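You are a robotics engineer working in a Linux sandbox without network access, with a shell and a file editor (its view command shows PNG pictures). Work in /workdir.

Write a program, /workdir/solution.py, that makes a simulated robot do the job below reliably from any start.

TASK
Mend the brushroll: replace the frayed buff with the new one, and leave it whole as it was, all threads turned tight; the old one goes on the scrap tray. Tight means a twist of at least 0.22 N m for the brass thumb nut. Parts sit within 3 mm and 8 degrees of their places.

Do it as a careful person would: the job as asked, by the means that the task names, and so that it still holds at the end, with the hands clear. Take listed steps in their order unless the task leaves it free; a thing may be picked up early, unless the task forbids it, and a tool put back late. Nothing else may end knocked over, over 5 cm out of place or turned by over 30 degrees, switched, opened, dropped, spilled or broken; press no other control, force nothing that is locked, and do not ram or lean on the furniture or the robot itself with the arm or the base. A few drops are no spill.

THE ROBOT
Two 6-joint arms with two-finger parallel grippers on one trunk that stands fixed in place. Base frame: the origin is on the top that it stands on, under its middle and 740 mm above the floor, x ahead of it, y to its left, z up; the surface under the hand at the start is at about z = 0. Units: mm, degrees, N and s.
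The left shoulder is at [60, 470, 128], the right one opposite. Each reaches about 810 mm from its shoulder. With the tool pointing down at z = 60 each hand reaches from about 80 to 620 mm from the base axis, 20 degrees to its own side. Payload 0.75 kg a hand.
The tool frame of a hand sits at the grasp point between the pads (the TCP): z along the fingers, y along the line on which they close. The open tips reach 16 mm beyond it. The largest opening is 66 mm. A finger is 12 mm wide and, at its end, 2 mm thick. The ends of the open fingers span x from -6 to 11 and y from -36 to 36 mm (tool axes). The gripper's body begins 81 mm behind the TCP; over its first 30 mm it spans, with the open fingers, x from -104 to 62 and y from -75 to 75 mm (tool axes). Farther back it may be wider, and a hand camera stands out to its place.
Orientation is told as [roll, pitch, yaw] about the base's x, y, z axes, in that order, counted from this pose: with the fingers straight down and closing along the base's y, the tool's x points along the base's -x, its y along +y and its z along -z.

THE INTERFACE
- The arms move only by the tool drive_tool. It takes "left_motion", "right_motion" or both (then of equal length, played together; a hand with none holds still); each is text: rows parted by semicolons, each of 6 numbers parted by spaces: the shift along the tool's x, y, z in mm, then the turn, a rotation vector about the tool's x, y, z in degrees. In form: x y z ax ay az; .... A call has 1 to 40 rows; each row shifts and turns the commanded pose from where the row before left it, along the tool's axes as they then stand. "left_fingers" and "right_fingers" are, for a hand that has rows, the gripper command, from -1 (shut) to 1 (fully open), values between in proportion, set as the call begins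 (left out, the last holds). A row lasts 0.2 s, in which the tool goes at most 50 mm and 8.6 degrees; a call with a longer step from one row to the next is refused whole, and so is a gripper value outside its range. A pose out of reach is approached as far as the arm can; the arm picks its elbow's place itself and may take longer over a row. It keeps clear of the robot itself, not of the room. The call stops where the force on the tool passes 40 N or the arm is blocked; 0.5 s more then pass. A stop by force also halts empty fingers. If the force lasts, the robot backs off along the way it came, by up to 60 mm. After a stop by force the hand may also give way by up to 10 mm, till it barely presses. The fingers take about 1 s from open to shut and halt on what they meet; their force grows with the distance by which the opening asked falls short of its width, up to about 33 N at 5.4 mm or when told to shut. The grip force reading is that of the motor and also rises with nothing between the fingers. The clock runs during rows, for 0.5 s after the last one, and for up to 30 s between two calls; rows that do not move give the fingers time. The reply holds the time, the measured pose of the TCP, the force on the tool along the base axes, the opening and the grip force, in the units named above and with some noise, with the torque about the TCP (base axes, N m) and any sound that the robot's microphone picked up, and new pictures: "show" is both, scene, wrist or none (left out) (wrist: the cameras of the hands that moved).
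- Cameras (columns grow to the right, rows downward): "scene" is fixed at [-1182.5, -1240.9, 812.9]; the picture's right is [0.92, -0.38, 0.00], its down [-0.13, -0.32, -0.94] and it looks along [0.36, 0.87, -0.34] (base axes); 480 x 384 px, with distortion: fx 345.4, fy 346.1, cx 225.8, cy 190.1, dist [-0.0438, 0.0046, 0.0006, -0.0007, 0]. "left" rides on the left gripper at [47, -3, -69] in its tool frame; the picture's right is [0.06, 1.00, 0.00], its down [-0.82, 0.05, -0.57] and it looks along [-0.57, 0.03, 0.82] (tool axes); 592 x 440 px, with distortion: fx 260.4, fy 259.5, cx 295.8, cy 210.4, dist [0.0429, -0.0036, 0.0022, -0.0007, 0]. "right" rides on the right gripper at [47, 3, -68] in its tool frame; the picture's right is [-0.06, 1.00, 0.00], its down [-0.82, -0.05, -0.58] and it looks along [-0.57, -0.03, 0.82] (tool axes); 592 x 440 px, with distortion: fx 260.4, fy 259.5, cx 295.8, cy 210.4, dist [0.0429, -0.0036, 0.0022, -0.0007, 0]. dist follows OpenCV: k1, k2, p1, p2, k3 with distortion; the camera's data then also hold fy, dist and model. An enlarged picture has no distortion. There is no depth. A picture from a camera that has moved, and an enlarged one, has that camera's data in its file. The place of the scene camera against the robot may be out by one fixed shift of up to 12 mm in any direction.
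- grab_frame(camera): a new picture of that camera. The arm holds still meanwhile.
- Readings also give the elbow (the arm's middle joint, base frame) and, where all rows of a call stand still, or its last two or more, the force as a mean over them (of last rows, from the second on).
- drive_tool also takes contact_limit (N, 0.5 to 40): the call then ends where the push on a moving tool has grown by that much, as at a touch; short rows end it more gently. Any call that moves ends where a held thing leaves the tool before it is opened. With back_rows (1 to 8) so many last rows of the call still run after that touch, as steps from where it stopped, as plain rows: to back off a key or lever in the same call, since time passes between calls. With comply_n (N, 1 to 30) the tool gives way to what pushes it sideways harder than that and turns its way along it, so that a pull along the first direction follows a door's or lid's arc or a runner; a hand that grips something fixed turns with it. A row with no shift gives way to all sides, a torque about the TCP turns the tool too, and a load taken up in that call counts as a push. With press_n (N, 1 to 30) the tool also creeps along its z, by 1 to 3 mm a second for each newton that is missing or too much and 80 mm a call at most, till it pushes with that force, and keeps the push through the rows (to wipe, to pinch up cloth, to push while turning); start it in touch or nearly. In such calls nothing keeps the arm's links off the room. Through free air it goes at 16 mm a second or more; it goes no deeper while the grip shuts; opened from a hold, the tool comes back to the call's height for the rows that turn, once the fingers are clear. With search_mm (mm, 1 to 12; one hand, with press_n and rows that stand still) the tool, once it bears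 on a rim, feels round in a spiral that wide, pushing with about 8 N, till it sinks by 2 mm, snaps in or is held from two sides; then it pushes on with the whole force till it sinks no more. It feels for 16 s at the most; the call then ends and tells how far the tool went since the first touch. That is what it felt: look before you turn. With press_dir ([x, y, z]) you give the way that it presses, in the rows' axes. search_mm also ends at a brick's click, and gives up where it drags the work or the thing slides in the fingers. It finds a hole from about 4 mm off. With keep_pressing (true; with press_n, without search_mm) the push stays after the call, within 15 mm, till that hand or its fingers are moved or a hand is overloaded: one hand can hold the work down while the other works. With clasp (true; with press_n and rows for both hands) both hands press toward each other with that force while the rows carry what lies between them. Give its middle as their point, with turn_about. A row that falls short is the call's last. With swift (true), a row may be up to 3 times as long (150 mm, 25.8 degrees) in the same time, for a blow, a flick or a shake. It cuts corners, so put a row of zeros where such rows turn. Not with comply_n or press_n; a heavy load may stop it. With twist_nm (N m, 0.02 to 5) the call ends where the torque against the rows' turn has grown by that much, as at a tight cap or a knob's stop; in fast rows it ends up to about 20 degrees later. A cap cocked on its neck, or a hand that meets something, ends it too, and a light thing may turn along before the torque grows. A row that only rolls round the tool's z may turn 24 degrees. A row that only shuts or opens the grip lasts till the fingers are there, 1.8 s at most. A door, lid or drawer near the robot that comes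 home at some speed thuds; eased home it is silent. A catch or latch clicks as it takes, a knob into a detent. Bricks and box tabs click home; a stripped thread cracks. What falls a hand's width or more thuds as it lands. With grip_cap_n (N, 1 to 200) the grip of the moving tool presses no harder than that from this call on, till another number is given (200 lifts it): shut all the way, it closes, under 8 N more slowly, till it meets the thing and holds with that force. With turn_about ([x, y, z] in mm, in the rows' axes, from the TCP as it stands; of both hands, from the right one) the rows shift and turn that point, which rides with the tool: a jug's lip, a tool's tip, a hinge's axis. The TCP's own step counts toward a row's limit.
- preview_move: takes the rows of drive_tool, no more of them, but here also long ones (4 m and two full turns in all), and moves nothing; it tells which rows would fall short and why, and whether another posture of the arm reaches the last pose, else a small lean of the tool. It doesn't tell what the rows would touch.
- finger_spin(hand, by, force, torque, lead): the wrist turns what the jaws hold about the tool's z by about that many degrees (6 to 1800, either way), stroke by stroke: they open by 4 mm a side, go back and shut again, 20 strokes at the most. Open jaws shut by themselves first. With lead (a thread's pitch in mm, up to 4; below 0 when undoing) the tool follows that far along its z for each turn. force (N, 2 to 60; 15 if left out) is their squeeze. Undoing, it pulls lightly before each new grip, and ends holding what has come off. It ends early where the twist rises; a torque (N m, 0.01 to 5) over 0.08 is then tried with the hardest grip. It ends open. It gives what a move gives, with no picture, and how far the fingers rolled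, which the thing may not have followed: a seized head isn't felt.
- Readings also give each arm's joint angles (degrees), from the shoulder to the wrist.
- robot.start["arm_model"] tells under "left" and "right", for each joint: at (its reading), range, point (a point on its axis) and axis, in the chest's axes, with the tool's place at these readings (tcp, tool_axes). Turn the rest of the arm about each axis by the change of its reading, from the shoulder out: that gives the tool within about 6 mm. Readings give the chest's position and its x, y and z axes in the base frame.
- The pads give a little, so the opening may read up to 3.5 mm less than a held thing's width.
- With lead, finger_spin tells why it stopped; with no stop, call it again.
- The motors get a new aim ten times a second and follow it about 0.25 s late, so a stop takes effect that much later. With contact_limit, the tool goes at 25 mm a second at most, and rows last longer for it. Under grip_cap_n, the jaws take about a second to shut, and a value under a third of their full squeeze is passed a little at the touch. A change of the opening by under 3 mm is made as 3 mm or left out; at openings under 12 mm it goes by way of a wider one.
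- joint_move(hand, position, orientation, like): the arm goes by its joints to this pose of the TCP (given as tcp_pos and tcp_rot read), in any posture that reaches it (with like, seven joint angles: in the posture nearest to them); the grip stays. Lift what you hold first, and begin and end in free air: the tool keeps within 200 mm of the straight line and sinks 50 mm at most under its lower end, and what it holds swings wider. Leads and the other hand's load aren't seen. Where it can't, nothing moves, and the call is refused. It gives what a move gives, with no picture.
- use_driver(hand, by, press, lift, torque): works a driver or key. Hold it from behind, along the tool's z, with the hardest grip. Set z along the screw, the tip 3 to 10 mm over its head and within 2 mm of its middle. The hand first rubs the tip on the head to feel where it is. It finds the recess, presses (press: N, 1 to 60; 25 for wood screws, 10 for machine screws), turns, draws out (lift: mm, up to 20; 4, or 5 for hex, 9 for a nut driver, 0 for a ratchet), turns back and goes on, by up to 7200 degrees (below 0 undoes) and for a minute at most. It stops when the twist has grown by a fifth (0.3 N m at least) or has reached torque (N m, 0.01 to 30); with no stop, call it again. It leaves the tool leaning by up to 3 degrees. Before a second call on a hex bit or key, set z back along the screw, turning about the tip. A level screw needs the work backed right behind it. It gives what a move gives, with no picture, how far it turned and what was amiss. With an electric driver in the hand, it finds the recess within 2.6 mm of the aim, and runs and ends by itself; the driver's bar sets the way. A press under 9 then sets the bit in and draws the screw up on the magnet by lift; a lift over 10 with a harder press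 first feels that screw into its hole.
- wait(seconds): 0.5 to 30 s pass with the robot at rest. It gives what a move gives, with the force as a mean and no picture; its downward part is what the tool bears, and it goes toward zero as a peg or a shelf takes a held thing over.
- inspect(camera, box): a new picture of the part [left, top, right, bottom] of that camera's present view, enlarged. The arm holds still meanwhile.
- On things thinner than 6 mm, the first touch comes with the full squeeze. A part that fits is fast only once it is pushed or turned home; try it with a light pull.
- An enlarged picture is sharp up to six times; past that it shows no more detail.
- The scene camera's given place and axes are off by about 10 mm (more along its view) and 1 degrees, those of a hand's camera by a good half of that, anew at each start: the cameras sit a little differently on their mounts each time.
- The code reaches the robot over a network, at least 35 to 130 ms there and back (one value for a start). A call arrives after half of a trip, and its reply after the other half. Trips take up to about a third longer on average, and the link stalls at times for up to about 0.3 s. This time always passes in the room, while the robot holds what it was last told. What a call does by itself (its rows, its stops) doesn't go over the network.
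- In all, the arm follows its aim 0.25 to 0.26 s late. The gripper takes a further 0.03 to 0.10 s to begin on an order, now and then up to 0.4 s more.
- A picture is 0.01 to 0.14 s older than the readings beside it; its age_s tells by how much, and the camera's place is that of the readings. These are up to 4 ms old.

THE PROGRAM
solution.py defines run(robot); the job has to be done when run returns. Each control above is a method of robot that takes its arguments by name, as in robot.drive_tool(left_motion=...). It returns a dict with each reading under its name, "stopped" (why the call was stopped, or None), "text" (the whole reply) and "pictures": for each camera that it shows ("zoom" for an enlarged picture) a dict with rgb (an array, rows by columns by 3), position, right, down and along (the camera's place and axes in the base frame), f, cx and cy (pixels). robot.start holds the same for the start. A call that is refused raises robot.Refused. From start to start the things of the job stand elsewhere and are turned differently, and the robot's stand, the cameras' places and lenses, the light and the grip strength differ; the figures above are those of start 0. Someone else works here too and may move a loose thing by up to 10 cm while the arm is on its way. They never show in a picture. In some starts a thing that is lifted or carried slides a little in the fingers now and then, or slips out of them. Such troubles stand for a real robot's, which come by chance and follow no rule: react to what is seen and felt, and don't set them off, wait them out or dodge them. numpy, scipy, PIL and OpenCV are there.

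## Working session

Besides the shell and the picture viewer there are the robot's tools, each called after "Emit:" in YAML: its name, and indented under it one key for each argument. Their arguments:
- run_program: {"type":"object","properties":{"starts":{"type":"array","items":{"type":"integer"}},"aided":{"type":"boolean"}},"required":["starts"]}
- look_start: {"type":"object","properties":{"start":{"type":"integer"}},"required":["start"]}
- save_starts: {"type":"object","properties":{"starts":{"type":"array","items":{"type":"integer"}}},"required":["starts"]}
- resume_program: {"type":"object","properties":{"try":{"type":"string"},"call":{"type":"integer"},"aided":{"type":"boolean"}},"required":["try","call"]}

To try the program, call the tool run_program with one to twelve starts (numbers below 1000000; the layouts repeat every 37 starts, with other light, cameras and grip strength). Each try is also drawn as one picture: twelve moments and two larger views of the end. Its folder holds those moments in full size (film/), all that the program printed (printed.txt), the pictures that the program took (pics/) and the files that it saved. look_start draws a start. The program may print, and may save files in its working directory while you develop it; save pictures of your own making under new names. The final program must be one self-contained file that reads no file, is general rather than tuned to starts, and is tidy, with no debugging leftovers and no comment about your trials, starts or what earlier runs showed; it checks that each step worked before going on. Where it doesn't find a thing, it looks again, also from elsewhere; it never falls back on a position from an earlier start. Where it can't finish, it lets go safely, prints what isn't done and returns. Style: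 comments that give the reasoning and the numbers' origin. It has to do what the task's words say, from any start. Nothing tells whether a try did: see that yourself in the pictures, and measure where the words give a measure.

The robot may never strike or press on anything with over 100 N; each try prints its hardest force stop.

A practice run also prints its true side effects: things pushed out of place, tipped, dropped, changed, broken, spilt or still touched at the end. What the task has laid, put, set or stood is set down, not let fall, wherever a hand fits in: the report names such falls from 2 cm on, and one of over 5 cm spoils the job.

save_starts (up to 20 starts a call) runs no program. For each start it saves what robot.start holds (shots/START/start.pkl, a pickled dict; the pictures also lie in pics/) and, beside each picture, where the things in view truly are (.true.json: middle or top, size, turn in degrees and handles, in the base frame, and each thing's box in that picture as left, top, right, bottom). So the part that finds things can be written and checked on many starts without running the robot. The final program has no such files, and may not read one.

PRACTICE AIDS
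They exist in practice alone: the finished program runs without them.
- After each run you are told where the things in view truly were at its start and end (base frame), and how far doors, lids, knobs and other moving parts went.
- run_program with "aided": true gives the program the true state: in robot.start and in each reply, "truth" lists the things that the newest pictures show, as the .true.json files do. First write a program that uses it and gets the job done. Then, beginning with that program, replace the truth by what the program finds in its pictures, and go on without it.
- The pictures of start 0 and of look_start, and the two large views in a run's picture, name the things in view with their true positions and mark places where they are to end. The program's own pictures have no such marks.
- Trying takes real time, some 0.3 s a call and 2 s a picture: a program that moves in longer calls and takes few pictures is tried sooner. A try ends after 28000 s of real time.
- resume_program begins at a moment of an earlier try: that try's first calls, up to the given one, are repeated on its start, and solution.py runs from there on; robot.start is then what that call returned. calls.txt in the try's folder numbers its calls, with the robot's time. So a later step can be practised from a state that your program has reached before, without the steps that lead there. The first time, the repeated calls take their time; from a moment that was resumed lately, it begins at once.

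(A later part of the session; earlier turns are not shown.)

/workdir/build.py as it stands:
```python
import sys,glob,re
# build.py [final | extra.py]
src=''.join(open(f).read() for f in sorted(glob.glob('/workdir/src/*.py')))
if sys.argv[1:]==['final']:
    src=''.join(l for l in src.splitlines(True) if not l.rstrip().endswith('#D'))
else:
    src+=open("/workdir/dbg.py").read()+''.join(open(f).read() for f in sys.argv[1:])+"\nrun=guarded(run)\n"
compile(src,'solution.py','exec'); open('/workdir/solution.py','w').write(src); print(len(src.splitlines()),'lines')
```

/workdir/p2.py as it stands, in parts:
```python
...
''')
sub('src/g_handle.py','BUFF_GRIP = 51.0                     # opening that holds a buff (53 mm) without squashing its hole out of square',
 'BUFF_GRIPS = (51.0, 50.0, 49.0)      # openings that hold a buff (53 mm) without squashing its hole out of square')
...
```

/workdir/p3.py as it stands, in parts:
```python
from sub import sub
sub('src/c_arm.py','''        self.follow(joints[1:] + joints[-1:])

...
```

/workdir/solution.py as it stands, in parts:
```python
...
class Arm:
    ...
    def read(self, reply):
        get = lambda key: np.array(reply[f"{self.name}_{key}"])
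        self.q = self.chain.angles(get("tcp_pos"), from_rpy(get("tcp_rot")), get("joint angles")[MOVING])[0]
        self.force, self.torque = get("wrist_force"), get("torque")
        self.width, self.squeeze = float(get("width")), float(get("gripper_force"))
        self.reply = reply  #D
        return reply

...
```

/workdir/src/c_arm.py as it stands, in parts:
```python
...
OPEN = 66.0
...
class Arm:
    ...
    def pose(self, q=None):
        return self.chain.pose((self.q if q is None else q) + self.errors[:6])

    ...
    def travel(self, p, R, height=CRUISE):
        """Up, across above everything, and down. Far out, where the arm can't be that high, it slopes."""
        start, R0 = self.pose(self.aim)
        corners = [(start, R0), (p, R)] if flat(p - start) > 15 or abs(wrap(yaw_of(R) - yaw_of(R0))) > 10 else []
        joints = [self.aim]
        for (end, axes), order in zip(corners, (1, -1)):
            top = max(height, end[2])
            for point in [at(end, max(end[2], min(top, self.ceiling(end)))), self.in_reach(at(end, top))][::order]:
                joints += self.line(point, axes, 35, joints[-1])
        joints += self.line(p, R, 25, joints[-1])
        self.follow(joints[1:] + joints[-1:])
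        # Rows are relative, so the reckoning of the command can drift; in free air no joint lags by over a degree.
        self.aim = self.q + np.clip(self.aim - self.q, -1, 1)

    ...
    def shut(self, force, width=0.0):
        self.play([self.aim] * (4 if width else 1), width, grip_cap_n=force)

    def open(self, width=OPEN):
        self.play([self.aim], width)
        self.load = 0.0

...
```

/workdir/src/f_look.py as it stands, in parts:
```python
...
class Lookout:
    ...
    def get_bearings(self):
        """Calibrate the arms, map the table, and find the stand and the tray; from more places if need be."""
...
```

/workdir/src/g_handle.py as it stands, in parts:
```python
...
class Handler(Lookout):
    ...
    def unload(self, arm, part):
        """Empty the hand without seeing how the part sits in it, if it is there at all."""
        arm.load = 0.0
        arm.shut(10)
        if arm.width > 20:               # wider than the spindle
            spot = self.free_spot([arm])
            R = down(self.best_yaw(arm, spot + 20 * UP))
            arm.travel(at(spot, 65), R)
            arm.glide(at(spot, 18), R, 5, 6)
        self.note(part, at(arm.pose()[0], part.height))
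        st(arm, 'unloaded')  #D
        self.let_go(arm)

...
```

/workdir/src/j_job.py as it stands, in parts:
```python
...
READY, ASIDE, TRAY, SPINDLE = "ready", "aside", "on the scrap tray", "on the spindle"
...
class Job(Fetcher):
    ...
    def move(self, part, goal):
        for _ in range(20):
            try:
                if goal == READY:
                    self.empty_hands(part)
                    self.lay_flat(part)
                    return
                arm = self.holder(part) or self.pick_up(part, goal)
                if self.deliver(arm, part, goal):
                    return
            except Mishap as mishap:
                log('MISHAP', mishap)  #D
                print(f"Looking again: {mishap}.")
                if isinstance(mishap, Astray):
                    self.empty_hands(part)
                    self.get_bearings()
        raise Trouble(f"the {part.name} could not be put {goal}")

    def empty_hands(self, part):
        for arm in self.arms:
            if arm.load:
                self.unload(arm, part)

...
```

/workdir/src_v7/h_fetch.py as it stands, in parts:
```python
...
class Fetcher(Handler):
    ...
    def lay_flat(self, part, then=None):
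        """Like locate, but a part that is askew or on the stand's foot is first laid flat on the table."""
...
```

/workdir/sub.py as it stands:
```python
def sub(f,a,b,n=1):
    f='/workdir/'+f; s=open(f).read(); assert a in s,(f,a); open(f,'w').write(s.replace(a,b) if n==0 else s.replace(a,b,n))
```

```bash
cd /workdir && cat src/f_look.py
```

```text
# ---------------------------------------------------------------- looking

# Where the left hand looks from at first (x, y, z, yaw, lean), the right one mirrored: the views
# cover the table, and differ enough in height and turn for the calibration to tell the errors apart.
SURVEY = [(300, 250, 270, 0, 0), (270, 130, 250, 0, 0), (150, 150, 260, 0, 0), (150, 250, 200, -40, -10),
          (230, 200, 190, -85, 5), (220, 130, 195, -30, 15), (200, 180, 220, 40, -12), (210, 60, 260, -110, 0)]
# The same for the table's two ends, where a part may have rolled.
FAR_ENDS = [(260, 380, 260, 0, 0), (260, 520, 260, 10, 0), (230, 680, 260, 50, 0), (120, 760, 260, 80, 0),
            (330, 760, 260, 45, 5), (330, 640, 260, 20, 5), (260, 560, 260, -60, 0)]
ORNAMENTS = 290.0                    # beyond this y the table holds ornaments, up to 112 mm high
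# Points on the gripper in its own frame: its body's front, the corner of its camera, and its open fingertips.
BODY = np.array([(x, y, -81) for x in np.linspace(-104, 62, 7) for y in np.linspace(-75, 75, 7)] + [(64, 0, -57)])
FINGERTIPS = np.array([(0, -35, 16), (0, 35, 16)])


class Lookout:
    """Keeps track of where things are, with the hands' cameras."""

    def __init__(self, robot):
        self.arms = [Arm(robot, "left"), Arm(robot, "right")]
        self.working = self.table = self.first_table = self.axis = self.tray = None
        self.spots = {}                  # the middle of the top of each part that is off the spindle
        self.levels = {}                 # for each seat, the height at which its part's top was first seen

    def park(self, arm):
        home = np.array([230, arm.side * 380, 280.0])
        if np.linalg.norm(arm.pose(arm.aim)[0] - home) > 20:
            arm.travel(home, down(0))

    def engage(self, arm):
        """One hand works at a time; the other keeps out of its way."""
        self.park(self.arms[arm.side > 0])
        self.working = arm
        return arm

    def on_spindle(self, p):
        return flat(p - self.axis) < 20

    def note(self, part, p):
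        self.spots[part] = p
        if self.on_spindle(p):
            del self.spots[part]

    def headroom(self, arm, p):
        """How much higher (mm) the arm reaches over a place than the work there needs."""
        return arm.ceiling(p) - (175 if self.on_spindle(p) else 70)

    def arm_for(self, place, then=None):
        """The arm that best reaches both places or, if none does, the first. In a near tie the working arm goes on."""
        def margin(arm):
            here, there = self.headroom(arm, place), self.headroom(arm, place if then is None else then)
            both = min(here, there)
            return (both + 15 * (arm is self.working) if both > 0 else 0), here
        return max(self.arms, key=margin)

    def survey(self, stations):
        views = []
        for arm in self.arms:
            self.engage(arm)
            for x, y, z, yaw, lean in stations:
                arm.travel(np.array([x, arm.side * y, z]), down(arm.side * yaw, lean))
                views.append(arm.look())
        return views

    def get_bearings(self):
        """Calibrate the arms, map the table, and find the stand and the tray; from more places if need be."""
        views = []
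        for shift in (0, 40, -40):
            views += self.survey(np.add(SURVEY, [0, abs(shift), 0, shift, 0]))
            miss, shared = calibrate(self.arms, views, (30, 45, 8, 3))
            log('calib', miss, shared, *[a.errors for a in self.arms]); resave(views)  #D
            self.table = Table(views)
            stand, tray = self.table.stand(), self.table.tray()
            log('stand', stand, 'tray', tray)  #D
            if miss < 0.6 and shared > 60 and stand is not None and tray is not None:
                self.axis, self.tray, self.first_table = stand, tray, self.first_table or self.table
                return views
        raise Trouble("the stand and the scrap tray were not both found")

    def too_far(self, p, R):
        """How far (mm) the gripper's body in this pose would reach into the leaflets."""
        body = p + BODY @ R.T
        return max((body[:, 0] - self.table.far_edge(body[:, 1])).max() - 8, 0)

    def crowding(self, p, R):
        """How far (mm) the gripper in this pose would come inside a safe distance from other things."""
        def nearness(points, centre, radius, height):
            gaps = np.maximum(np.linalg.norm((points - centre)[:, :2], axis=1) - radius, points[:, 2] - height)
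            return max(20 - gaps.min(), 0)

        body, tips = p + BODY @ R.T, p + FINGERTIPS @ R.T
        low = [(self.axis, FOOT_RADIUS, FOOT_HEIGHT), (self.tray, 68, 24)] + [(spot, 27, 19) for spot in self.spots.values()]
        tall = [(self.axis, 27, NUT.top), (np.zeros(3), 40, np.inf)]       # the brushroll and the robot's trunk
        return (self.too_far(p, R) + max(np.minimum(body[:, 1] - ORNAMENTS, 125 - body[:, 2]).max(), 0) / 2
                + sum(nearness(body, *thing) for thing in low + tall)
                + 3 * max(nearness(tips, *thing) for thing in low if flat(p - thing[0]) > 25))

    def best_yaw(self, arm, p, yaws=None, lean=0.0):
        """Of these yaws the least twisted one that leaves the gripper room."""
        yaws = arm.facing(p) + np.arange(-150, 151, 10) if yaws is None else yaws
        return min(yaws, key=lambda yaw: self.awkwardness(arm, p, down(yaw, lean)))

    def awkwardness(self, arm, p, R):
        """The wrist's twist in degrees, with heavy penalties for crowding and for a wrist that is out of range."""
        wrist, twist = p - HAND * R[:, 2] - arm.shoulder, abs(arm.twist(p, R))
        strain = max(np.linalg.norm(wrist) - STRETCH + 25, 170 - flat(wrist), 0) + max(twist - 165, 0)
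        return twist + 8 * self.crowding(p, R) + 200 * strain

    def hover(self, arm, point, ahead=8.0):
        """Bring the camera over a point, with the TCP this far past it and the fingers above everything."""
        p, yaws = at(point, max(point[2] + 45, 165)), arm.facing(point) + np.arange(-150, 151, 10)
        yaw = self.best_yaw(arm, p, [yaw for yaw in yaws if arm.ceiling(p + ahead * heading(yaw)) >= p[2]] or [arm.facing(p)])
        p = p + ahead * heading(yaw)
        arm.travel(arm.in_reach(p - [self.too_far(p, down(yaw)), 0, 0]), down(yaw))

    def vantage(self, arm, p):
        """The nearest place that the arm reaches with its fingers clear of the trunk and the leaflets."""
        return arm.in_reach(np.array([np.clip(p[0], 130, min(self.table.far_edge(p[1]) - 55, 400)), p[1], p[2]]))

    def look_round(self, arm, p):
        """Three views from above a place, a third of a turn apart, so that nothing stays hidden by the fingers."""
        eye = self.vantage(arm, np.array([min(p[0], 360), p[1], 240]))
        views = []
        for turn in (-120, 0, 120):
            arm.travel(eye, down(arm.facing(eye) + turn))
            views.append(arm.look())
        return views

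    def sight(self, arm, part, centre):
        """Close looks from above at a part whose top should be about here: its face, or None."""
        threaded = self.on_spindle(centre)
        # On the spindle it may have stuck anywhere up to the tip. From above, the part under it then has
        # the same outline at another height; but yellow and grey parts take turns in the stack.
        heights = np.arange(part.top, TIP.top + part.height + 4, 9) if threaded else [centre[2]]
        least = 0.82 if part is NUT and not threaded else 0.7     # upside down, the nut still shows two thirds of its outlines
        for ahead in (8, -20):           # from a second angle in case of glare
            self.hover(arm, centre, ahead)
            view = arm.zoom(centre, 25 + part.width / 2)
            for z in heights:
                face = find_face(view, part, at(centre, z), reach=25)
                lf('sight', view, part, face)  #D
                if face.share > least and (not threaded or is_yellow(view, face) == (part in (NUT, RING))):
                    return face
        return None

    def sight_aslant(self, arm, part, centre):
        """Slanting looks from all round at a part that may lie any way up: its face, or None."""
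        views = []
        for turn in range(-150, 151, 60):
            # At this height the camera and the gripper's body pass over the leaflets.
            eye = self.vantage(arm, at(centre, 218) - 110 * heading(arm.facing(centre) + turn))
            if flat(centre - eye) > 30:
                with suppress(Mishap):
                    arm.travel(eye, down(bearing(centre - eye)))
                    views.append(arm.zoom(at(centre, 25), 35 + part.width / 2))
        if len(views) < 2:
            return None
        face = find_tumbled(views, part, centre)
        lf('aslant', views[0], part, face)  #D
        return face if face.share > 0.42 else None

    def places(self, part):
        """Where a part may be, likeliest first. A wider look is only taken when the places before it have failed."""
        last = self.spots.get(part, at(self.axis, part.top))
        yield last
        tried, views = [spot for other, spot in self.spots.items() if other is not part], []
        for look, within in ((lambda: self.look_round(self.engage(self.arm_for(last)), last), 140),
                             (self.get_bearings, np.inf), (lambda: self.survey(FAR_ENDS), np.inf)):
            yield at(self.axis, part.top)
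            views += look()
            lying, tumbled = Table(views, part.height).outlines(part), Table(views, 0.65 * part.width).blobs(part, self.first_table)
            log('outlines', *lying, 'blobs', *tumbled)  #D
            for found, most in ((lying, 2), ([p for p in tumbled if flat(p - last) < within], 5)):
                fresh = [at(p, part.height) for p in found
                         if min(flat(p - other) for other in tried + [self.axis]) > 28 and (part is OLD or flat(p - self.tray) > 65)]
                tried += fresh[:most]
                yield from fresh[:most]
        yield at(self.tray, TRAY_FLOOR + part.height)

    def search(self, part, then=None):
        """Look for a part, with the arm that can take it on to a further place: that arm and the part's face, or None."""
        for place in self.places(part):
            with suppress(Mishap):
                arm = self.engage(self.arm_for(place, then))
                face = self.sight(arm, part, place) or (None if self.on_spindle(place) else self.sight_aslant(arm, part, place))
                if face:
                    self.note(part, face.centre)
                    return arm, face
        return None

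    def locate(self, part, then=None):
        found = self.search(part, then) or self.search(part, then)
        if not found:
            raise Trouble(f"the {part.name} is nowhere to be seen")
        return found

    def find_tip(self, arm):
        """Fix the spindle's axis from its tip. Returns the bearing of a side of its square shank."""
        tip, faces = at(self.axis, TIP.top), []
        for back in (5, 12, -1):         # the camera looks nearly straight down on it, past what the hand holds
            self.hover(arm, tip, arm.mount[0][0] + arm.errors[6] - back)
            view = arm.zoom(tip, 22)
            faces.append(find_face(view, TIP, tip, reach=18, depth=0.1, tilt=0.1))
            lf('tip', view, TIP, faces[-1])  #D
            if faces[-1].share > 0.85:
                break
        face = max(faces, key=lambda face: face.share)
        if face.share < 0.65:
            raise Astray("the spindle is not where it was")
        self.axis = at(face.centre, 0)
        return bearing(face.side)

    def free_spot(self, arms, room=58):
        """Bare wood that these arms reach, with about this much room round it, near the stand and far from the table's edge."""
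        table = self.table
        taken = ~cv2.morphologyEx(table.wood.astype(np.uint8), cv2.MORPH_CLOSE, disc(5)).astype(bool)
        for p, radius in [(self.axis, FOOT_RADIUS), (self.tray, 70)] + [(spot, 27) for spot in self.spots.values()]:
            taken |= table.distance_to(p) < radius
        free = cv2.distanceTransform((~taken).astype(np.uint8), cv2.DIST_L2, 5) * CELL
        away, (x, y) = table.distance_to(self.axis), np.moveaxis(table.points, -1, 0)[:2]
        cost = away + 3 * np.maximum(165 - away, 0) + 8 * np.maximum(room - free, 0) + 2 * np.maximum(abs(x - 235) - 85, 0)
        cost += 3 * np.maximum(170 - np.hypot(x, y), 0)
        for arm in arms:
            cost += np.where(arm.ceiling(table.points) > 85, np.maximum(200 - arm.ceiling(table.points), 0), np.inf)
        cost[(free < 40) | (away < 115) | (y > ORNAMENTS - 50)] = np.inf
        spots = table.peaks(-cost, -np.inf)
        if not spots:
            raise Trouble("there is no free place on the table")
        return at(spots[0], 0)
```

```bash
cd /workdir && cat src/d_vision.py src/e_table.py
```

```text
# ---------------------------------------------------------------- the parts, and their poses in close pictures

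class Part:
    """A round part. rims and seams are the radii of the edges and of the thin dark lines on its top face."""

    def __init__(self, name, seat, height, width, grip, rims, seams=(), underside=None):
        self.name, self.seat, self.height, self.width, self.grip = name, seat, height, width, grip
        self.top, self.rims, self.seams = seat + height, rims, seams
        # All its circles: radius, height above the part's middle, and whether they face up (1) or down (-1).
        self.circles = [(r, height / 2, 1) for r in rims + seams] + (underside or [(r, -height / 2, -1) for r in rims + seams])

    def rise(self, tilt):
        """The height of its middle above what it rests on, at a tilt in degrees."""
        return abs(heading(tilt)) @ [self.height / 2, self.width / 2, 0]


# Sizes in mm as measured on the brushroll; seat is the height of a part's underside on the spindle.
NUT = Part("thumb nut", 115, 19, 33, 25, (4.3, 16.75), underside=[(16.6, -3.7, -1), (9.8, -9.5, -1), (4.3, -9.5, -1)])
FLANGE = Part("flange", 103, 12, 41, 20, (20.8,))
RING = Part("tan ring", 85, 18, 53, 15, (9.05, 13.4, 22.35))
OLD = Part("frayed buff", 67, 18, 52, 15, (26.85,), (13.9, 20.85))
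NEW = Part("new buff", 67, 18, 52, 15, (26.85,), (13.9, 20.85))
TIP = Part("spindle's tip", 130, 0, 6, 0, (3.0,))


class Face:
    """A round face as seen: centre, normal, the share of its outlines that was found, and a side of its square hole."""

    def __init__(self, centre, normal, share, side=np.zeros(3)):
        self.centre, self.normal, self.share, self.side = centre, normal, share, side

    def moved(self, p, R):
        return Face(p + R @ self.centre, R @ self.normal, self.share, R @ self.side)


def plane_axes(normal):
    u = unit(np.cross(np.eye(3)[abs(normal).argmin()], normal))
    return np.array([u, np.cross(normal, u)])


def spokes_round(normal, count):
    angles = np.linspace(0, 2 * np.pi, count, endpoint=False)
    return np.c_[np.cos(angles), np.sin(angles)] @ plane_axes(normal)


def smooth(view, pixels):
    """A picture's colours on a root scale, which evens out the camera's grain, and blurred."""
    return cv2.GaussianBlur(np.sqrt(view.rgb.astype(np.float32) + 4), (0, 0), pixels)


def rectified(view, centre, normal, half, cell):
    """The picture as seen square on to a plane: colours, validity, points."""
    steps = np.arange(-round(half / cell), round(half / cell) + 1) * cell
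    points = centre + np.stack(np.meshgrid(steps, steps, indexing="ij"), -1) @ plane_axes(normal)
    pixels = cell * view.f[0] / np.linalg.norm(centre - view.p)
    colours, seen = view.sample(points, smooth(view, max(0.5 * pixels, 0.8)))
    return colours, seen, points


def edge_field(colours, seen, faint=0.12):
    """Edge directions as complex numbers of twice the angle, of size 1 at clear edges whatever the contrast."""
    a, b = np.gradient(cv2.GaussianBlur(colours, (0, 0), 0.8), axis=(0, 1))
    energy = (a * a + b * b).mean(-1)
    field = np.dstack([(a * a - b * b).mean(-1), (2 * a * b).mean(-1), energy])
    field = cv2.GaussianBlur(field * cv2.erode(seen.astype(np.uint8), disc(4))[..., None], (0, 0), 1.0)
    return (field[..., 0] + 1j * field[..., 1]) / (field[..., 2] + faint ** 2)


def correlate(field, kernel):
    return sum(cv2.filter2D(part(field).astype(np.float32), -1, part(kernel).astype(np.float32), borderType=cv2.BORDER_CONSTANT)
               for part in (np.real, np.imag))


def circle_kernel(radii, cell):
    """Correlated with an edge field, this gives 1 at the centre of perfect circles."""
    n = int(max(radii) / cell) + 3
    z = np.add.outer(np.arange(-n, n + 1), 1j * np.arange(-n, n + 1))
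    weight = sum(np.exp(-0.5 * (abs(z) - r / cell) ** 2) / np.sqrt(r) for r in radii)
    return weight / weight.sum() * np.exp(2j * np.angle(z))


def outline_points(view, image, part, centre, normal, reach):
    """Rays to the strongest edge (or darkest line) across each of the part's circles, with their radii."""
    spokes = spokes_round(normal, 72)
    steps = np.arange(-reach - 0.3, reach + 0.31, 0.05)
    rays, radii = [], []
    for radius in part.rims + part.seams:
        points = centre + spokes[:, None] * (radius + steps)[:, None]
        colours, seen = view.sample(points, image)
        before, after = colours[:, :-12] - colours[:, 6:-6], colours[:, 12:] - colours[:, 6:-6]
        strength = (before + after).mean(-1) if radius in part.seams else np.linalg.norm(colours[:, 9:-3] - colours[:, 3:-9], axis=-1)
        best = strength.argmax(1)
        good = seen.all(1) & (best > 0) & (best < strength.shape[1] - 1) & (strength.max(1) > 0.25)
        rays.append(points[good, best[good] + 6] - view.p)
        radii.append(np.full(good.sum(), radius))
    return np.concatenate(rays), np.concatenate(radii)


def fit_face(view, part, centre, normal, depth, tilt):
    """Fit the circles to the picture; depth (mm) and tilt (degrees) say how unsure the given plane is."""
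    image = smooth(view, 1.0)
    axes, sight = plane_axes(normal), unit(centre - view.p)

    def pose(x):
        return centre + x[:2] @ axes + x[2] * sight, rot(x[3:] @ axes) @ normal

    def misses(x):
        c, n = pose(x)
        return np.linalg.norm(view.p + rays * ((c - view.p) @ n / (rays @ n))[:, None] - c, axis=1) - radii

    x = np.zeros(5)
    for reach in (1.6, 1.0, 0.7):
        rays, radii = outline_points(view, image, part, *pose(x), reach * min(1, part.width / 12))
        if len(rays) < 12:
            return Face(centre, normal, 0.0)
        x = least_squares(lambda x: np.r_[misses(x), 0.4 * x[2:] / [depth, tilt, tilt]], x, loss="soft_l1", f_scale=0.15).x
    return Face(*pose(x), (abs(misses(x)) < 0.45).sum() / (72 * len(part.rims + part.seams)))


def square_side(view, face, inner=3.5, outer=8.3):
    """Direction of a side of the square hole: the commonest edge direction, taken modulo 90 degrees, round the centre."""
    colours, seen, points = rectified(view, face.centre, face.normal, outer + 1, 0.1)
    distance = np.linalg.norm(points - face.centre, axis=-1)
    edges = edge_field(colours, seen, 0.2)[(distance > inner) & (distance < outer)]
    angles = np.arange(0, 90, 0.25)
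    votes = np.exp(-0.5 * (wrap(np.degrees(np.angle(edges))[:, None] / 2 - angles, 90) / 4) ** 2).T @ abs(edges)
    return heading(angles[votes.argmax()])[:2] @ plane_axes(face.normal)


def is_yellow(view, face):
    """By the log ratio of green to blue, 15 mm from the centre: brass and tan have over 0.6, steel and cloth under 0.25."""
    colours, _ = view.sample(face.centre + 15 * spokes_round(face.normal, 72)[None])
    return np.median(tint(colours)[..., 1]) > 0.42


def find_face(view, part, centre, normal=UP, reach=12.0, depth=3.0, tilt=3.0):
    """The part's top face within reach mm of where it is expected, or None."""
    radii, cell = part.rims + part.seams, 0.2 if part is TIP else 0.4
    best = (-1.0, None)
    for shift in np.arange(-(depth // 3), depth // 3 + 1) * 3:
        colours, seen, points = rectified(view, centre + shift * normal, normal, reach + max(radii) + 2, cell)
        score = correlate(edge_field(colours, seen), circle_kernel(radii, cell))
        score[np.linalg.norm(points - centre - shift * normal, axis=-1) > reach] = -1
        best = max(best, (score.max(), points.reshape(-1, 3)[score.argmax()]), key=lambda found: found[0])
    face = fit_face(view, part, best[1], normal, depth, tilt)
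    face.score = best[0]; face.yellow = is_yellow(view, face)  #D
    face.side = square_side(view, face)
    return face


def contour(part, middle, normal, eye):
    """The points of a part's circles that show to an eye, and their tangents."""
    spokes, sight = spokes_round(normal, 36), unit(eye - middle)
    shown = [spokes[(side * normal @ sight > 0.2) | ((radius > part.width / 2 - 1) & (spokes @ sight > 0.2))]
             for radius, _, side in part.circles]
    points = [middle + level * normal + radius * out for (radius, level, _), out in zip(part.circles, shown)]
    return np.concatenate(points), np.cross(normal, np.concatenate(shown))


def find_tumbled(views, part, near):
    """The top face of a part that lies any way up within 25 mm of a place, from views all round it.

    All poses are tried against blurred edges, and the best are refined against sharper ones."""
    fields = []
    for view in views:
        edges = edge_field(smooth(view, 0.8), np.ones(view.rgb.shape[:2]))
        edges, pixels = np.dstack([edges.real, edges.imag]).astype(np.float32), view.f[0] / np.linalg.norm(near - view.p)
        fields.append({blur: cv2.GaussianBlur(edges, (0, 0), blur * pixels) for blur in (1.5, 0.6, 0.2)})

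    def agreement(middles, normal, blur):
        total, count, middle = np.zeros(len(middles)), 1, middles.mean(0)
        for view, field in zip(views, fields):
            points, tangents = contour(part, middle, normal, view.p)
            if len(points):
                uv, shifts = view.project(points), view.project(middles) - view.project(middle)
                across = -np.exp(2j * np.angle((view.project(points + tangents) - uv) @ [1j, 1]))
                found = cv2.remap(field[blur], (uv + shifts[:, None]).astype(np.float32), None, cv2.INTER_LINEAR)
                total, count = total + found[..., 0] @ across.real + found[..., 1] @ across.imag, count + len(points)
        return total / count

    def refined(middle, normal, blur):
        def turned(x):
            return rot(2 * x[3:] @ plane_axes(normal)) @ normal
        fit = minimize(lambda x: -agreement((middle + x[:3])[None], turned(x), blur)[0], np.zeros(5), method="Nelder-Mead",
                       options={"initial_simplex": 3 * blur * np.eye(6, 5, -1), "xatol": 0.1, "fatol": 1e-3})
        return -fit.fun, middle + fit.x[:3], turned(fit.x)

    steps, guesses = np.arange(-24, 25, 3.0), []
    grid = np.stack(np.meshgrid(steps, steps, np.arange(0, 21, 4.0)), -1).reshape(-1, 3)    # it may lie on the foot or a board
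    for tilt in range(0, 181 if part is NUT else 91, 10):
        middles = grid + at(near, part.rise(tilt))
        for turn in np.linspace(0, 360, int(36 * heading(tilt)[1]) + 1, endpoint=False):
            normal = rot(tilt * heading(turn)) @ UP
            scores = agreement(middles, normal, 1.5)
            guesses.append((scores.max(), middles[scores.argmax()], normal))
    for keep, blur in ((20, 0.6), (4, 0.2)):
        guesses = [refined(middle, normal, blur) for _, middle, normal in sorted(guesses, key=lambda guess: -guess[0])[:keep]]
    share, middle, normal = max(guesses, key=lambda guess: guess[0])
    normal = normal if part is NUT or normal[2] > 0 else -normal          # the other parts are alike on both sides
    # Seen edge on, a disc also fits long straight edges; but these fit as well when it is slid along them.
    slid = middle + np.outer([-0.6, 0.6], part.width * heading(bearing(normal) + 90))
    share -= 1.3 * max(0, *(agreement(other[None], normal, 0.6)[0] for other in slid))
    return Face(middle + normal * part.height / 2, normal, share)


# ---------------------------------------------------------------- what lies where on the table

CELL = 2.0
FOOT_RADIUS, FOOT_HEIGHT = 72.0, 20.0    # the stand's red foot
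TRAY_SIZE, TRAY_FLOOR = 100.0, 2.0


def share_in(mask, kernel):
    return cv2.filter2D(mask.astype(np.float32), -1, (kernel / kernel.sum()).astype(np.float32), borderType=cv2.BORDER_CONSTANT)


def band(inner, outer, yaw=None):
    """Kernel of the cells between two circles or, with a yaw, two squares (half sizes in mm)."""
    steps = np.arange(-45, 46) * CELL
    z = np.add.outer(steps, 1j * steps)
    if yaw is not None:
        z = z * np.exp(-1j * np.radians(yaw))
    size = abs(z) if yaw is None else np.maximum(abs(z.real), abs(z.imag))
    return (size >= inner) & (size <= outer)


class Table:
    """The median of many views, laid on the level of the parts' tops.

    Colours are taken relative to the wood's in each view, which cancels the light and the camera's cast."""

    def __init__(self, views, level=18.0):
        x, y = np.meshgrid(np.arange(-100, 540, CELL), np.arange(-700, 900, CELL), indexing="ij")
        self.points = np.stack([x, y, np.full_like(x, level)], -1)
        layers = np.full((len(views), *x.shape, 3), np.inf, np.float32)
        for layer, view in zip(layers, views):
            top, seen = view.sample(self.points, cv2.GaussianBlur(view.rgb, (0, 0), 0.8))
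            seen &= view.past_fingers(self.points) & (np.linalg.norm(self.points - view.p, axis=-1) < 1.9 * view.p[2])
            wood = bare_wood(top, seen)
            if wood.sum() > 500:
                layer[seen] = np.log((top[seen] + 6.0) / (np.median(top[wood], 0) + 6.0))
        count = np.isfinite(layers[..., 0]).sum(0)
        middle = np.take_along_axis(np.sort(layers, 0), (np.maximum(count - 1, 0) // 2)[None, ..., None], 0)[0]
        # The trunk and the two arms' feet stand on the table too.
        self.seen = (count > 0) & (np.hypot(x, y) > 75) & (np.hypot(x - 50, abs(y) - 470) > 125)
        self.colour = colour = np.where(self.seen[..., None], middle, 0)
        self.light = colour.mean(-1)
        redder, yellower = colour[..., 0] - colour[..., 1], colour[..., 1] - colour[..., 2]
        red, grey = (redder - yellower > 0.45) & (redder > 0.1), (redder < -0.1) & (yellower < -0.12)
        # The leaflets stand in a row at the far side: a white band wider than anything else, and all behind it.
        wide = cv2.morphologyEx(share_in(grey, np.ones((3, 91))), cv2.MORPH_DILATE, np.ones((7, 99))) > 0.85
        self.paper = np.maximum.accumulate(wide & (x > 360), 0) | (x > 520)
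        self.fronts = minimum_filter1d(x[self.paper.argmax(0), 0], 61)
        self.red, self.grey = red & ~self.paper, grey & ~self.paper
        self.white = self.grey & (self.light > 0.2)
        self.wood = self.seen & (abs(redder) < 0.14) & (abs(yellower) < 0.18) & (abs(self.light + 0.2) < 0.65)

    def distance_to(self, p):
        return np.linalg.norm((self.points - p)[..., :2], axis=-1)

    def far_edge(self, y):
        """The x at which the leaflets begin, or those up to 60 mm to either side."""
        return np.interp(y, self.points[0, :, 1], self.fronts)

    def peaks(self, score, least, most=1):
        """The places of the best scores, at least 50 mm apart."""
        found = []
        while len(found) < most and score.max() > least:
            found.append(self.points.reshape(-1, 3)[score.argmax()])
            score = np.where(self.distance_to(found[-1]) < 50, -np.inf, score)
        return found

    def best(self, score, least):
        return next((at(p, 0) for p in self.peaks(score, least)), None)

    def stand(self):
        """The middle of the red foot, or None."""
        return self.best(share_in(self.red, band(36, FOOT_RADIUS)) - share_in(self.red, band(FOOT_RADIUS + 2, FOOT_RADIUS + 14)), 0.45)

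    def tray(self):
        """The middle of a grey square that has no wood in it but wood round it, or None."""
        metal = np.where(self.seen & ~self.paper, 0.7 * self.grey + 0.3 * (~self.wood & ~self.red), 0.4)
        half = TRAY_SIZE / 2
        return self.best(np.max([share_in(metal, band(half - 16, half, yaw)) - share_in(metal, band(half + 3, half + 13, yaw))
                                 for yaw in range(0, 90, 10)], 0), 0.55)

    def outlines(self, part):
        """Places that show the part's rims, clearest first. Of the two buffs only the new one is white."""
        score = correlate(edge_field(6 * self.colour, self.seen & ~self.paper, 0.4), circle_kernel(part.rims, CELL))
        if part.seams:
            score *= (share_in(self.white, band(8, 24)) > 0.5) == (part is NEW)
        self.score = score  #D
        return self.peaks(score, 0.3, 8)

    def blobs(self, part, before):
        """Small patches that may be the part, whichever way it lies: white ones for the new buff, else such as are new."""
        if part is NEW:
            strength = self.white * (2 * (self.colour[..., 2] - self.colour[..., 0])) ** 2    # pale boards are less blue
        else:
            strength = (before.wood | before.red) & self.seen & ~(self.wood | self.red | self.paper)
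        score = share_in(strength, band(0, 15)) - share_in(strength, band(36, 46))
        return self.peaks(score * (share_in(self.paper, band(0, 14)) < 0.01), 0.25, 10)

    def buff_at_foot(self, axis):
        """The middle of the disc that best covers what grey or white sticks out from the stand's foot, or None."""
        distance = self.distance_to(axis)
        votes = (1.0 * self.grey - self.wood) * (distance > FOOT_RADIUS + 2)
        return self.best((share_in(votes, band(0, 27)) - 2 * share_in(votes > 0, band(32, 40))) * (distance < 110), 0.04)
```

```bash
cd /workdir && for d in runs/047_* runs/049_* runs/050_*; do echo "$d: $(grep -h 'put on new buff' $d/log.txt | awk '{print $6, $(NF-9), $(NF-8)}' | tr '\n' ';') | $(grep -h 'gripped new buff' $d/log.txt | sed 's/.* w \([0-9.]* [0-9.]*\).*/\1/' | tr '\n' ';')"; done; grep -h 'put on new buff' runs/050_start2*/log.txt | cut -c1-140
```

```text
runs/047_start1: 37.0 w 52.7;-0.1 w 51.3; | 51.3 2.6;
runs/047_start12: 0.0 w 50.9; | 51.0 3.0;50.9 3.5;
runs/047_start137: -1.9 w 49.8; | 49.8 4.5;
runs/047_start14: 0.8 w 50.8; | 50.4 2.6;50.4 2.8;50.8 2.3;
runs/047_start143: 1.3 w 51.4; | 51.4 2.1;
runs/047_start26: -1.1 w 51.5; | 51.2 2.1;
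runs/047_start3: 1.4 w 49.9; | 50.1 3.6;
runs/047_start32: 0.7 w 51.3; | 51.3 2.5;
runs/047_start59: 0.8 w 50.5; | 50.5 2.3;
runs/047_start63: 42.2 w 52.1;0.2 w 50.9; | 50.9 3.0;51.1 3.0;
runs/047_start67: -0.0 w 50.7; | 50.7 2.6;
runs/047_start69: 0.1 w 50.5; | 50.5 2.6;
runs/049_start202:  | 
runs/049_start203:  | 
runs/049_start210:  | 
runs/050_start202: -0.5 w 51.3; | 51.3 1.6;
runs/050_start203: 14.7 w 50.9;14.7 w 50.8;14.5 w 50.8; | 50.9 3.3;51.5 2.3;
runs/050_start205: 38.6 w 52.5;-0.2 w 50.5; | 50.5 2.9;
runs/050_start210: 0.4 w 50.5; | 49.0 2.2;
runs/050_start226: 33.8 w 52.0;36.3 w 51.6; | 50.4 2.7;
runs/050_start227: 0.2 w 51.3; | 51.3 2.2;
runs/050_start228: -0.1 w 51.3; | 51.3 2.3;
runs/050_start229: 1.5 w 50.5; | 49.6 3.8;50.5 3.1;
runs/050_start230: 0.3 w 51.0; | 51.0 3.4;
runs/050_start232: -0.4 w 50.6; | 50.6 2.8;
runs/050_start235: -2.4 w 50.4; | 50.4 2.7;
runs/050_start250: -0.5 w 51.5; | 51.5 1.9;
put on new buff short -0.5 c305 t=484 l [167.5 -14.5 83.4] [-1.7 -4.1 -65.9] F [0.3 -0.3 4.2] Tz 0.04 w 51.3 2.1 lag [0.1 0.4 0.7 0.0 -0.4 -
put on new buff short 14.7 c283 t=441 l [315.8 -6.0 100.7] [0.8 -2.0 -90.4] F [1.2 -3.3 11.5] Tz -0.01 w 50.9 0.9 lag [-0.0 0.4 1.0 -0.2 -0.
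put on new buff short 14.7 c288 t=446 l [315.9 -6.3 100.7] [1.0 -2.3 -90.7] F [-0.7 0.9 8.8] Tz -0.05 w 50.8 1.0 lag [-0.0 1.0 0.7 -0.2 -0.3
put on new buff short 14.5 c292 t=451 l [315.8 -6.0 100.5] [0.9 -2.2 -90.6] F [-0.1 1.6 9.0] Tz -0.04 w 50.8 0.8 lag [-0.0 0.6 0.7 -0.2 -0.4
put on new buff short 38.6 c438 t=1010 l [193.3 -10.3 126.5] [0.0 -1.4 -105.3] F [0.8 -0.3 11.2] Tz 0.1 w 52.5 8.4 lag [0.2 -0.1 1.2 0.2 -0.
put on new buff short -0.2 c471 t=1044 l [193.7 -8.7 89.4] [-0.9 -0.9 -108.2] F [0.4 -1.0 2.8] Tz 0.04 w 50.5 2.8 lag [0.0 0.6 0.2 -0.2 0.0 
put on new buff short 0.4 c307 t=488 l [191.1 -39.3 87.4] [-0.4 -0.5 -89.0] F [-0.2 -0.5 1.3] Tz 0.02 w 50.5 2.8 lag [0.0 0.5 0.7 -0.1 -0.3 
put on new buff short 33.8 c270 t=426 r [194.4 -90.8 120.0] [0.5 -0.3 92.6] F [0.5 -1.9 9.5] Tz -0.04 w 52.0 8.0 lag [-0.0 1.2 0.4 0.6 -1.2 
put on new buff short 36.3 c297 t=453 r [194.6 -89.5 120.6] [0.9 -0.7 91.6] F [0.7 -2.5 8.6] Tz -0.06 w 51.6 7.7 lag [0.1 0.5 0.9 -0.0 -0.9 
put on new buff short 0.2 c310 t=464 l [160.1 125.0 93.7] [0.7 3.1 -36.2] F [-0.6 -0.8 1.1] Tz 0.06 w 51.3 2.3 lag [0.3 0.6 -0.1 0.0 0.2 -0.
put on new buff short -0.1 c304 t=476 l [302.8 63.5 87.1] [-0.3 -1.4 -70.9] F [0.2 -0.6 2.6] Tz 0.07 w 51.3 1.5 lag [-0.2 0.4 0.2 0.2 0.1 0.
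put on new buff short 1.5 c306 t=486 r [296.7 -72.9 88.1] [-0.4 -0.4 88.8] F [-0.4 -0.1 1.6] Tz 0.03 w 50.5 1.8 lag [0.1 0.6 0.1 -0.1 -0.1 0
put on new buff short 0.3 c330 t=510 l [265.1 58.5 86.8] [-0.4 -0.7 -90.0] F [-0.4 -0.4 2.1] Tz -0.02 w 51.0 3.9 lag [-0.2 0.3 0.7 -0.1 -0.3
put on new buff short -0.4 c295 t=474 l [217.3 169.5 86.9] [-0.2 -0.5 -49.4] F [-0.4 -0.8 2.9] Tz -0.01 w 50.6 3.3 lag [-0.1 0.7 0.1 0.2 0.1
put on new buff short -2.4 c286 t=468 l [176.2 -33.8 84.2] [-0.4 -0.2 -88.1] F [0.7 -3.8 1.2] Tz 0.03 w 50.4 2.8 lag [0.4 0.5 -0.2 0.9 0.5 0
put on new buff short -0.5 c275 t=493 r [238.1 -21.8 84.9] [0.1 -1.3 92.9] F [-0.2 -0.5 4.0] Tz -0.04 w 51.5 1.8 lag [0.5 0.3 0.1 0.1 -0.4 0
```

```bash
cd /workdir && cp -r src src_v8 && python - <<'E'
from sub import sub
sub('src/g_handle.py','''        arm.load = 0.0
        arm.shut(10)
        if arm.width > 20:''','''        with suppress(Mishap):
            arm.shut(10)
        if arm.width > 20:''')
sub('src/c_arm.py','''        start, R0 = self.pose(self.aim)
        corners =''','''        if not self.load and self.width < OPEN - 3:      # shut fingers would come down on the spindle
            self.open()
        start, R0 = self.pose(self.aim)
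        corners =''')
sub('src/j_job.py','''        for _ in range(20):
            try:
                if goal == READY:
                    self.empty_hands(part)
                    self.lay_flat(part)
                    return
''','''        astray = False
        for _ in range(20):
            try:
                if astray or goal == READY:
                    self.empty_hands(part)
                if astray:
                    self.get_bearings()
                    astray = False
                if goal == READY:
                    self.lay_flat(part)
                    return
''')
sub('src/j_job.py','''                if isinstance(mishap, Astray):
                    self.empty_hands(part)
                    self.get_bearings()
''','''                astray = astray or isinstance(mishap, Astray)
''')
E
cat sub.py; grep -n "\.load" src/*.py
```

```text
def sub(f,a,b,n=1):
    f='/workdir/'+f; s=open(f).read(); assert a in s,(f,a); open(f,'w').write(s.replace(a,b) if n==0 else s.replace(a,b,n))
src/a_base.py:147:        self.width, self.load = arm.width, arm.load
src/a_base.py:173:        short = sight[..., 0] * (18 - eye[2]) > sight[..., 2] * (max(11, self.load) + 2 - eye[0])
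src/a_base.py:175:        return short if self.load else short | between
src/c_arm.py:25:        self.load = 0.0                  # radius of what the hand holds
src/c_arm.py:93:                if self.load and "left the tool" in stopped:
src/c_arm.py:126:        if not self.load and self.width < OPEN - 3:      # shut fingers would come down on the spindle
src/c_arm.py:199:        self.load = 0.0
src/g_handle.py:52:        self.held, arm.load = face.moved(-R.T @ p, R.T), part.width / 2
src/j_job.py:19:            if arm.load:
src/j_job.py:89:            if arm.load:
```

```bash
cd /workdir && python build.py && python -c "import ast;ast.parse(open('solution.py').read())"
```

```text
1623 lines
```

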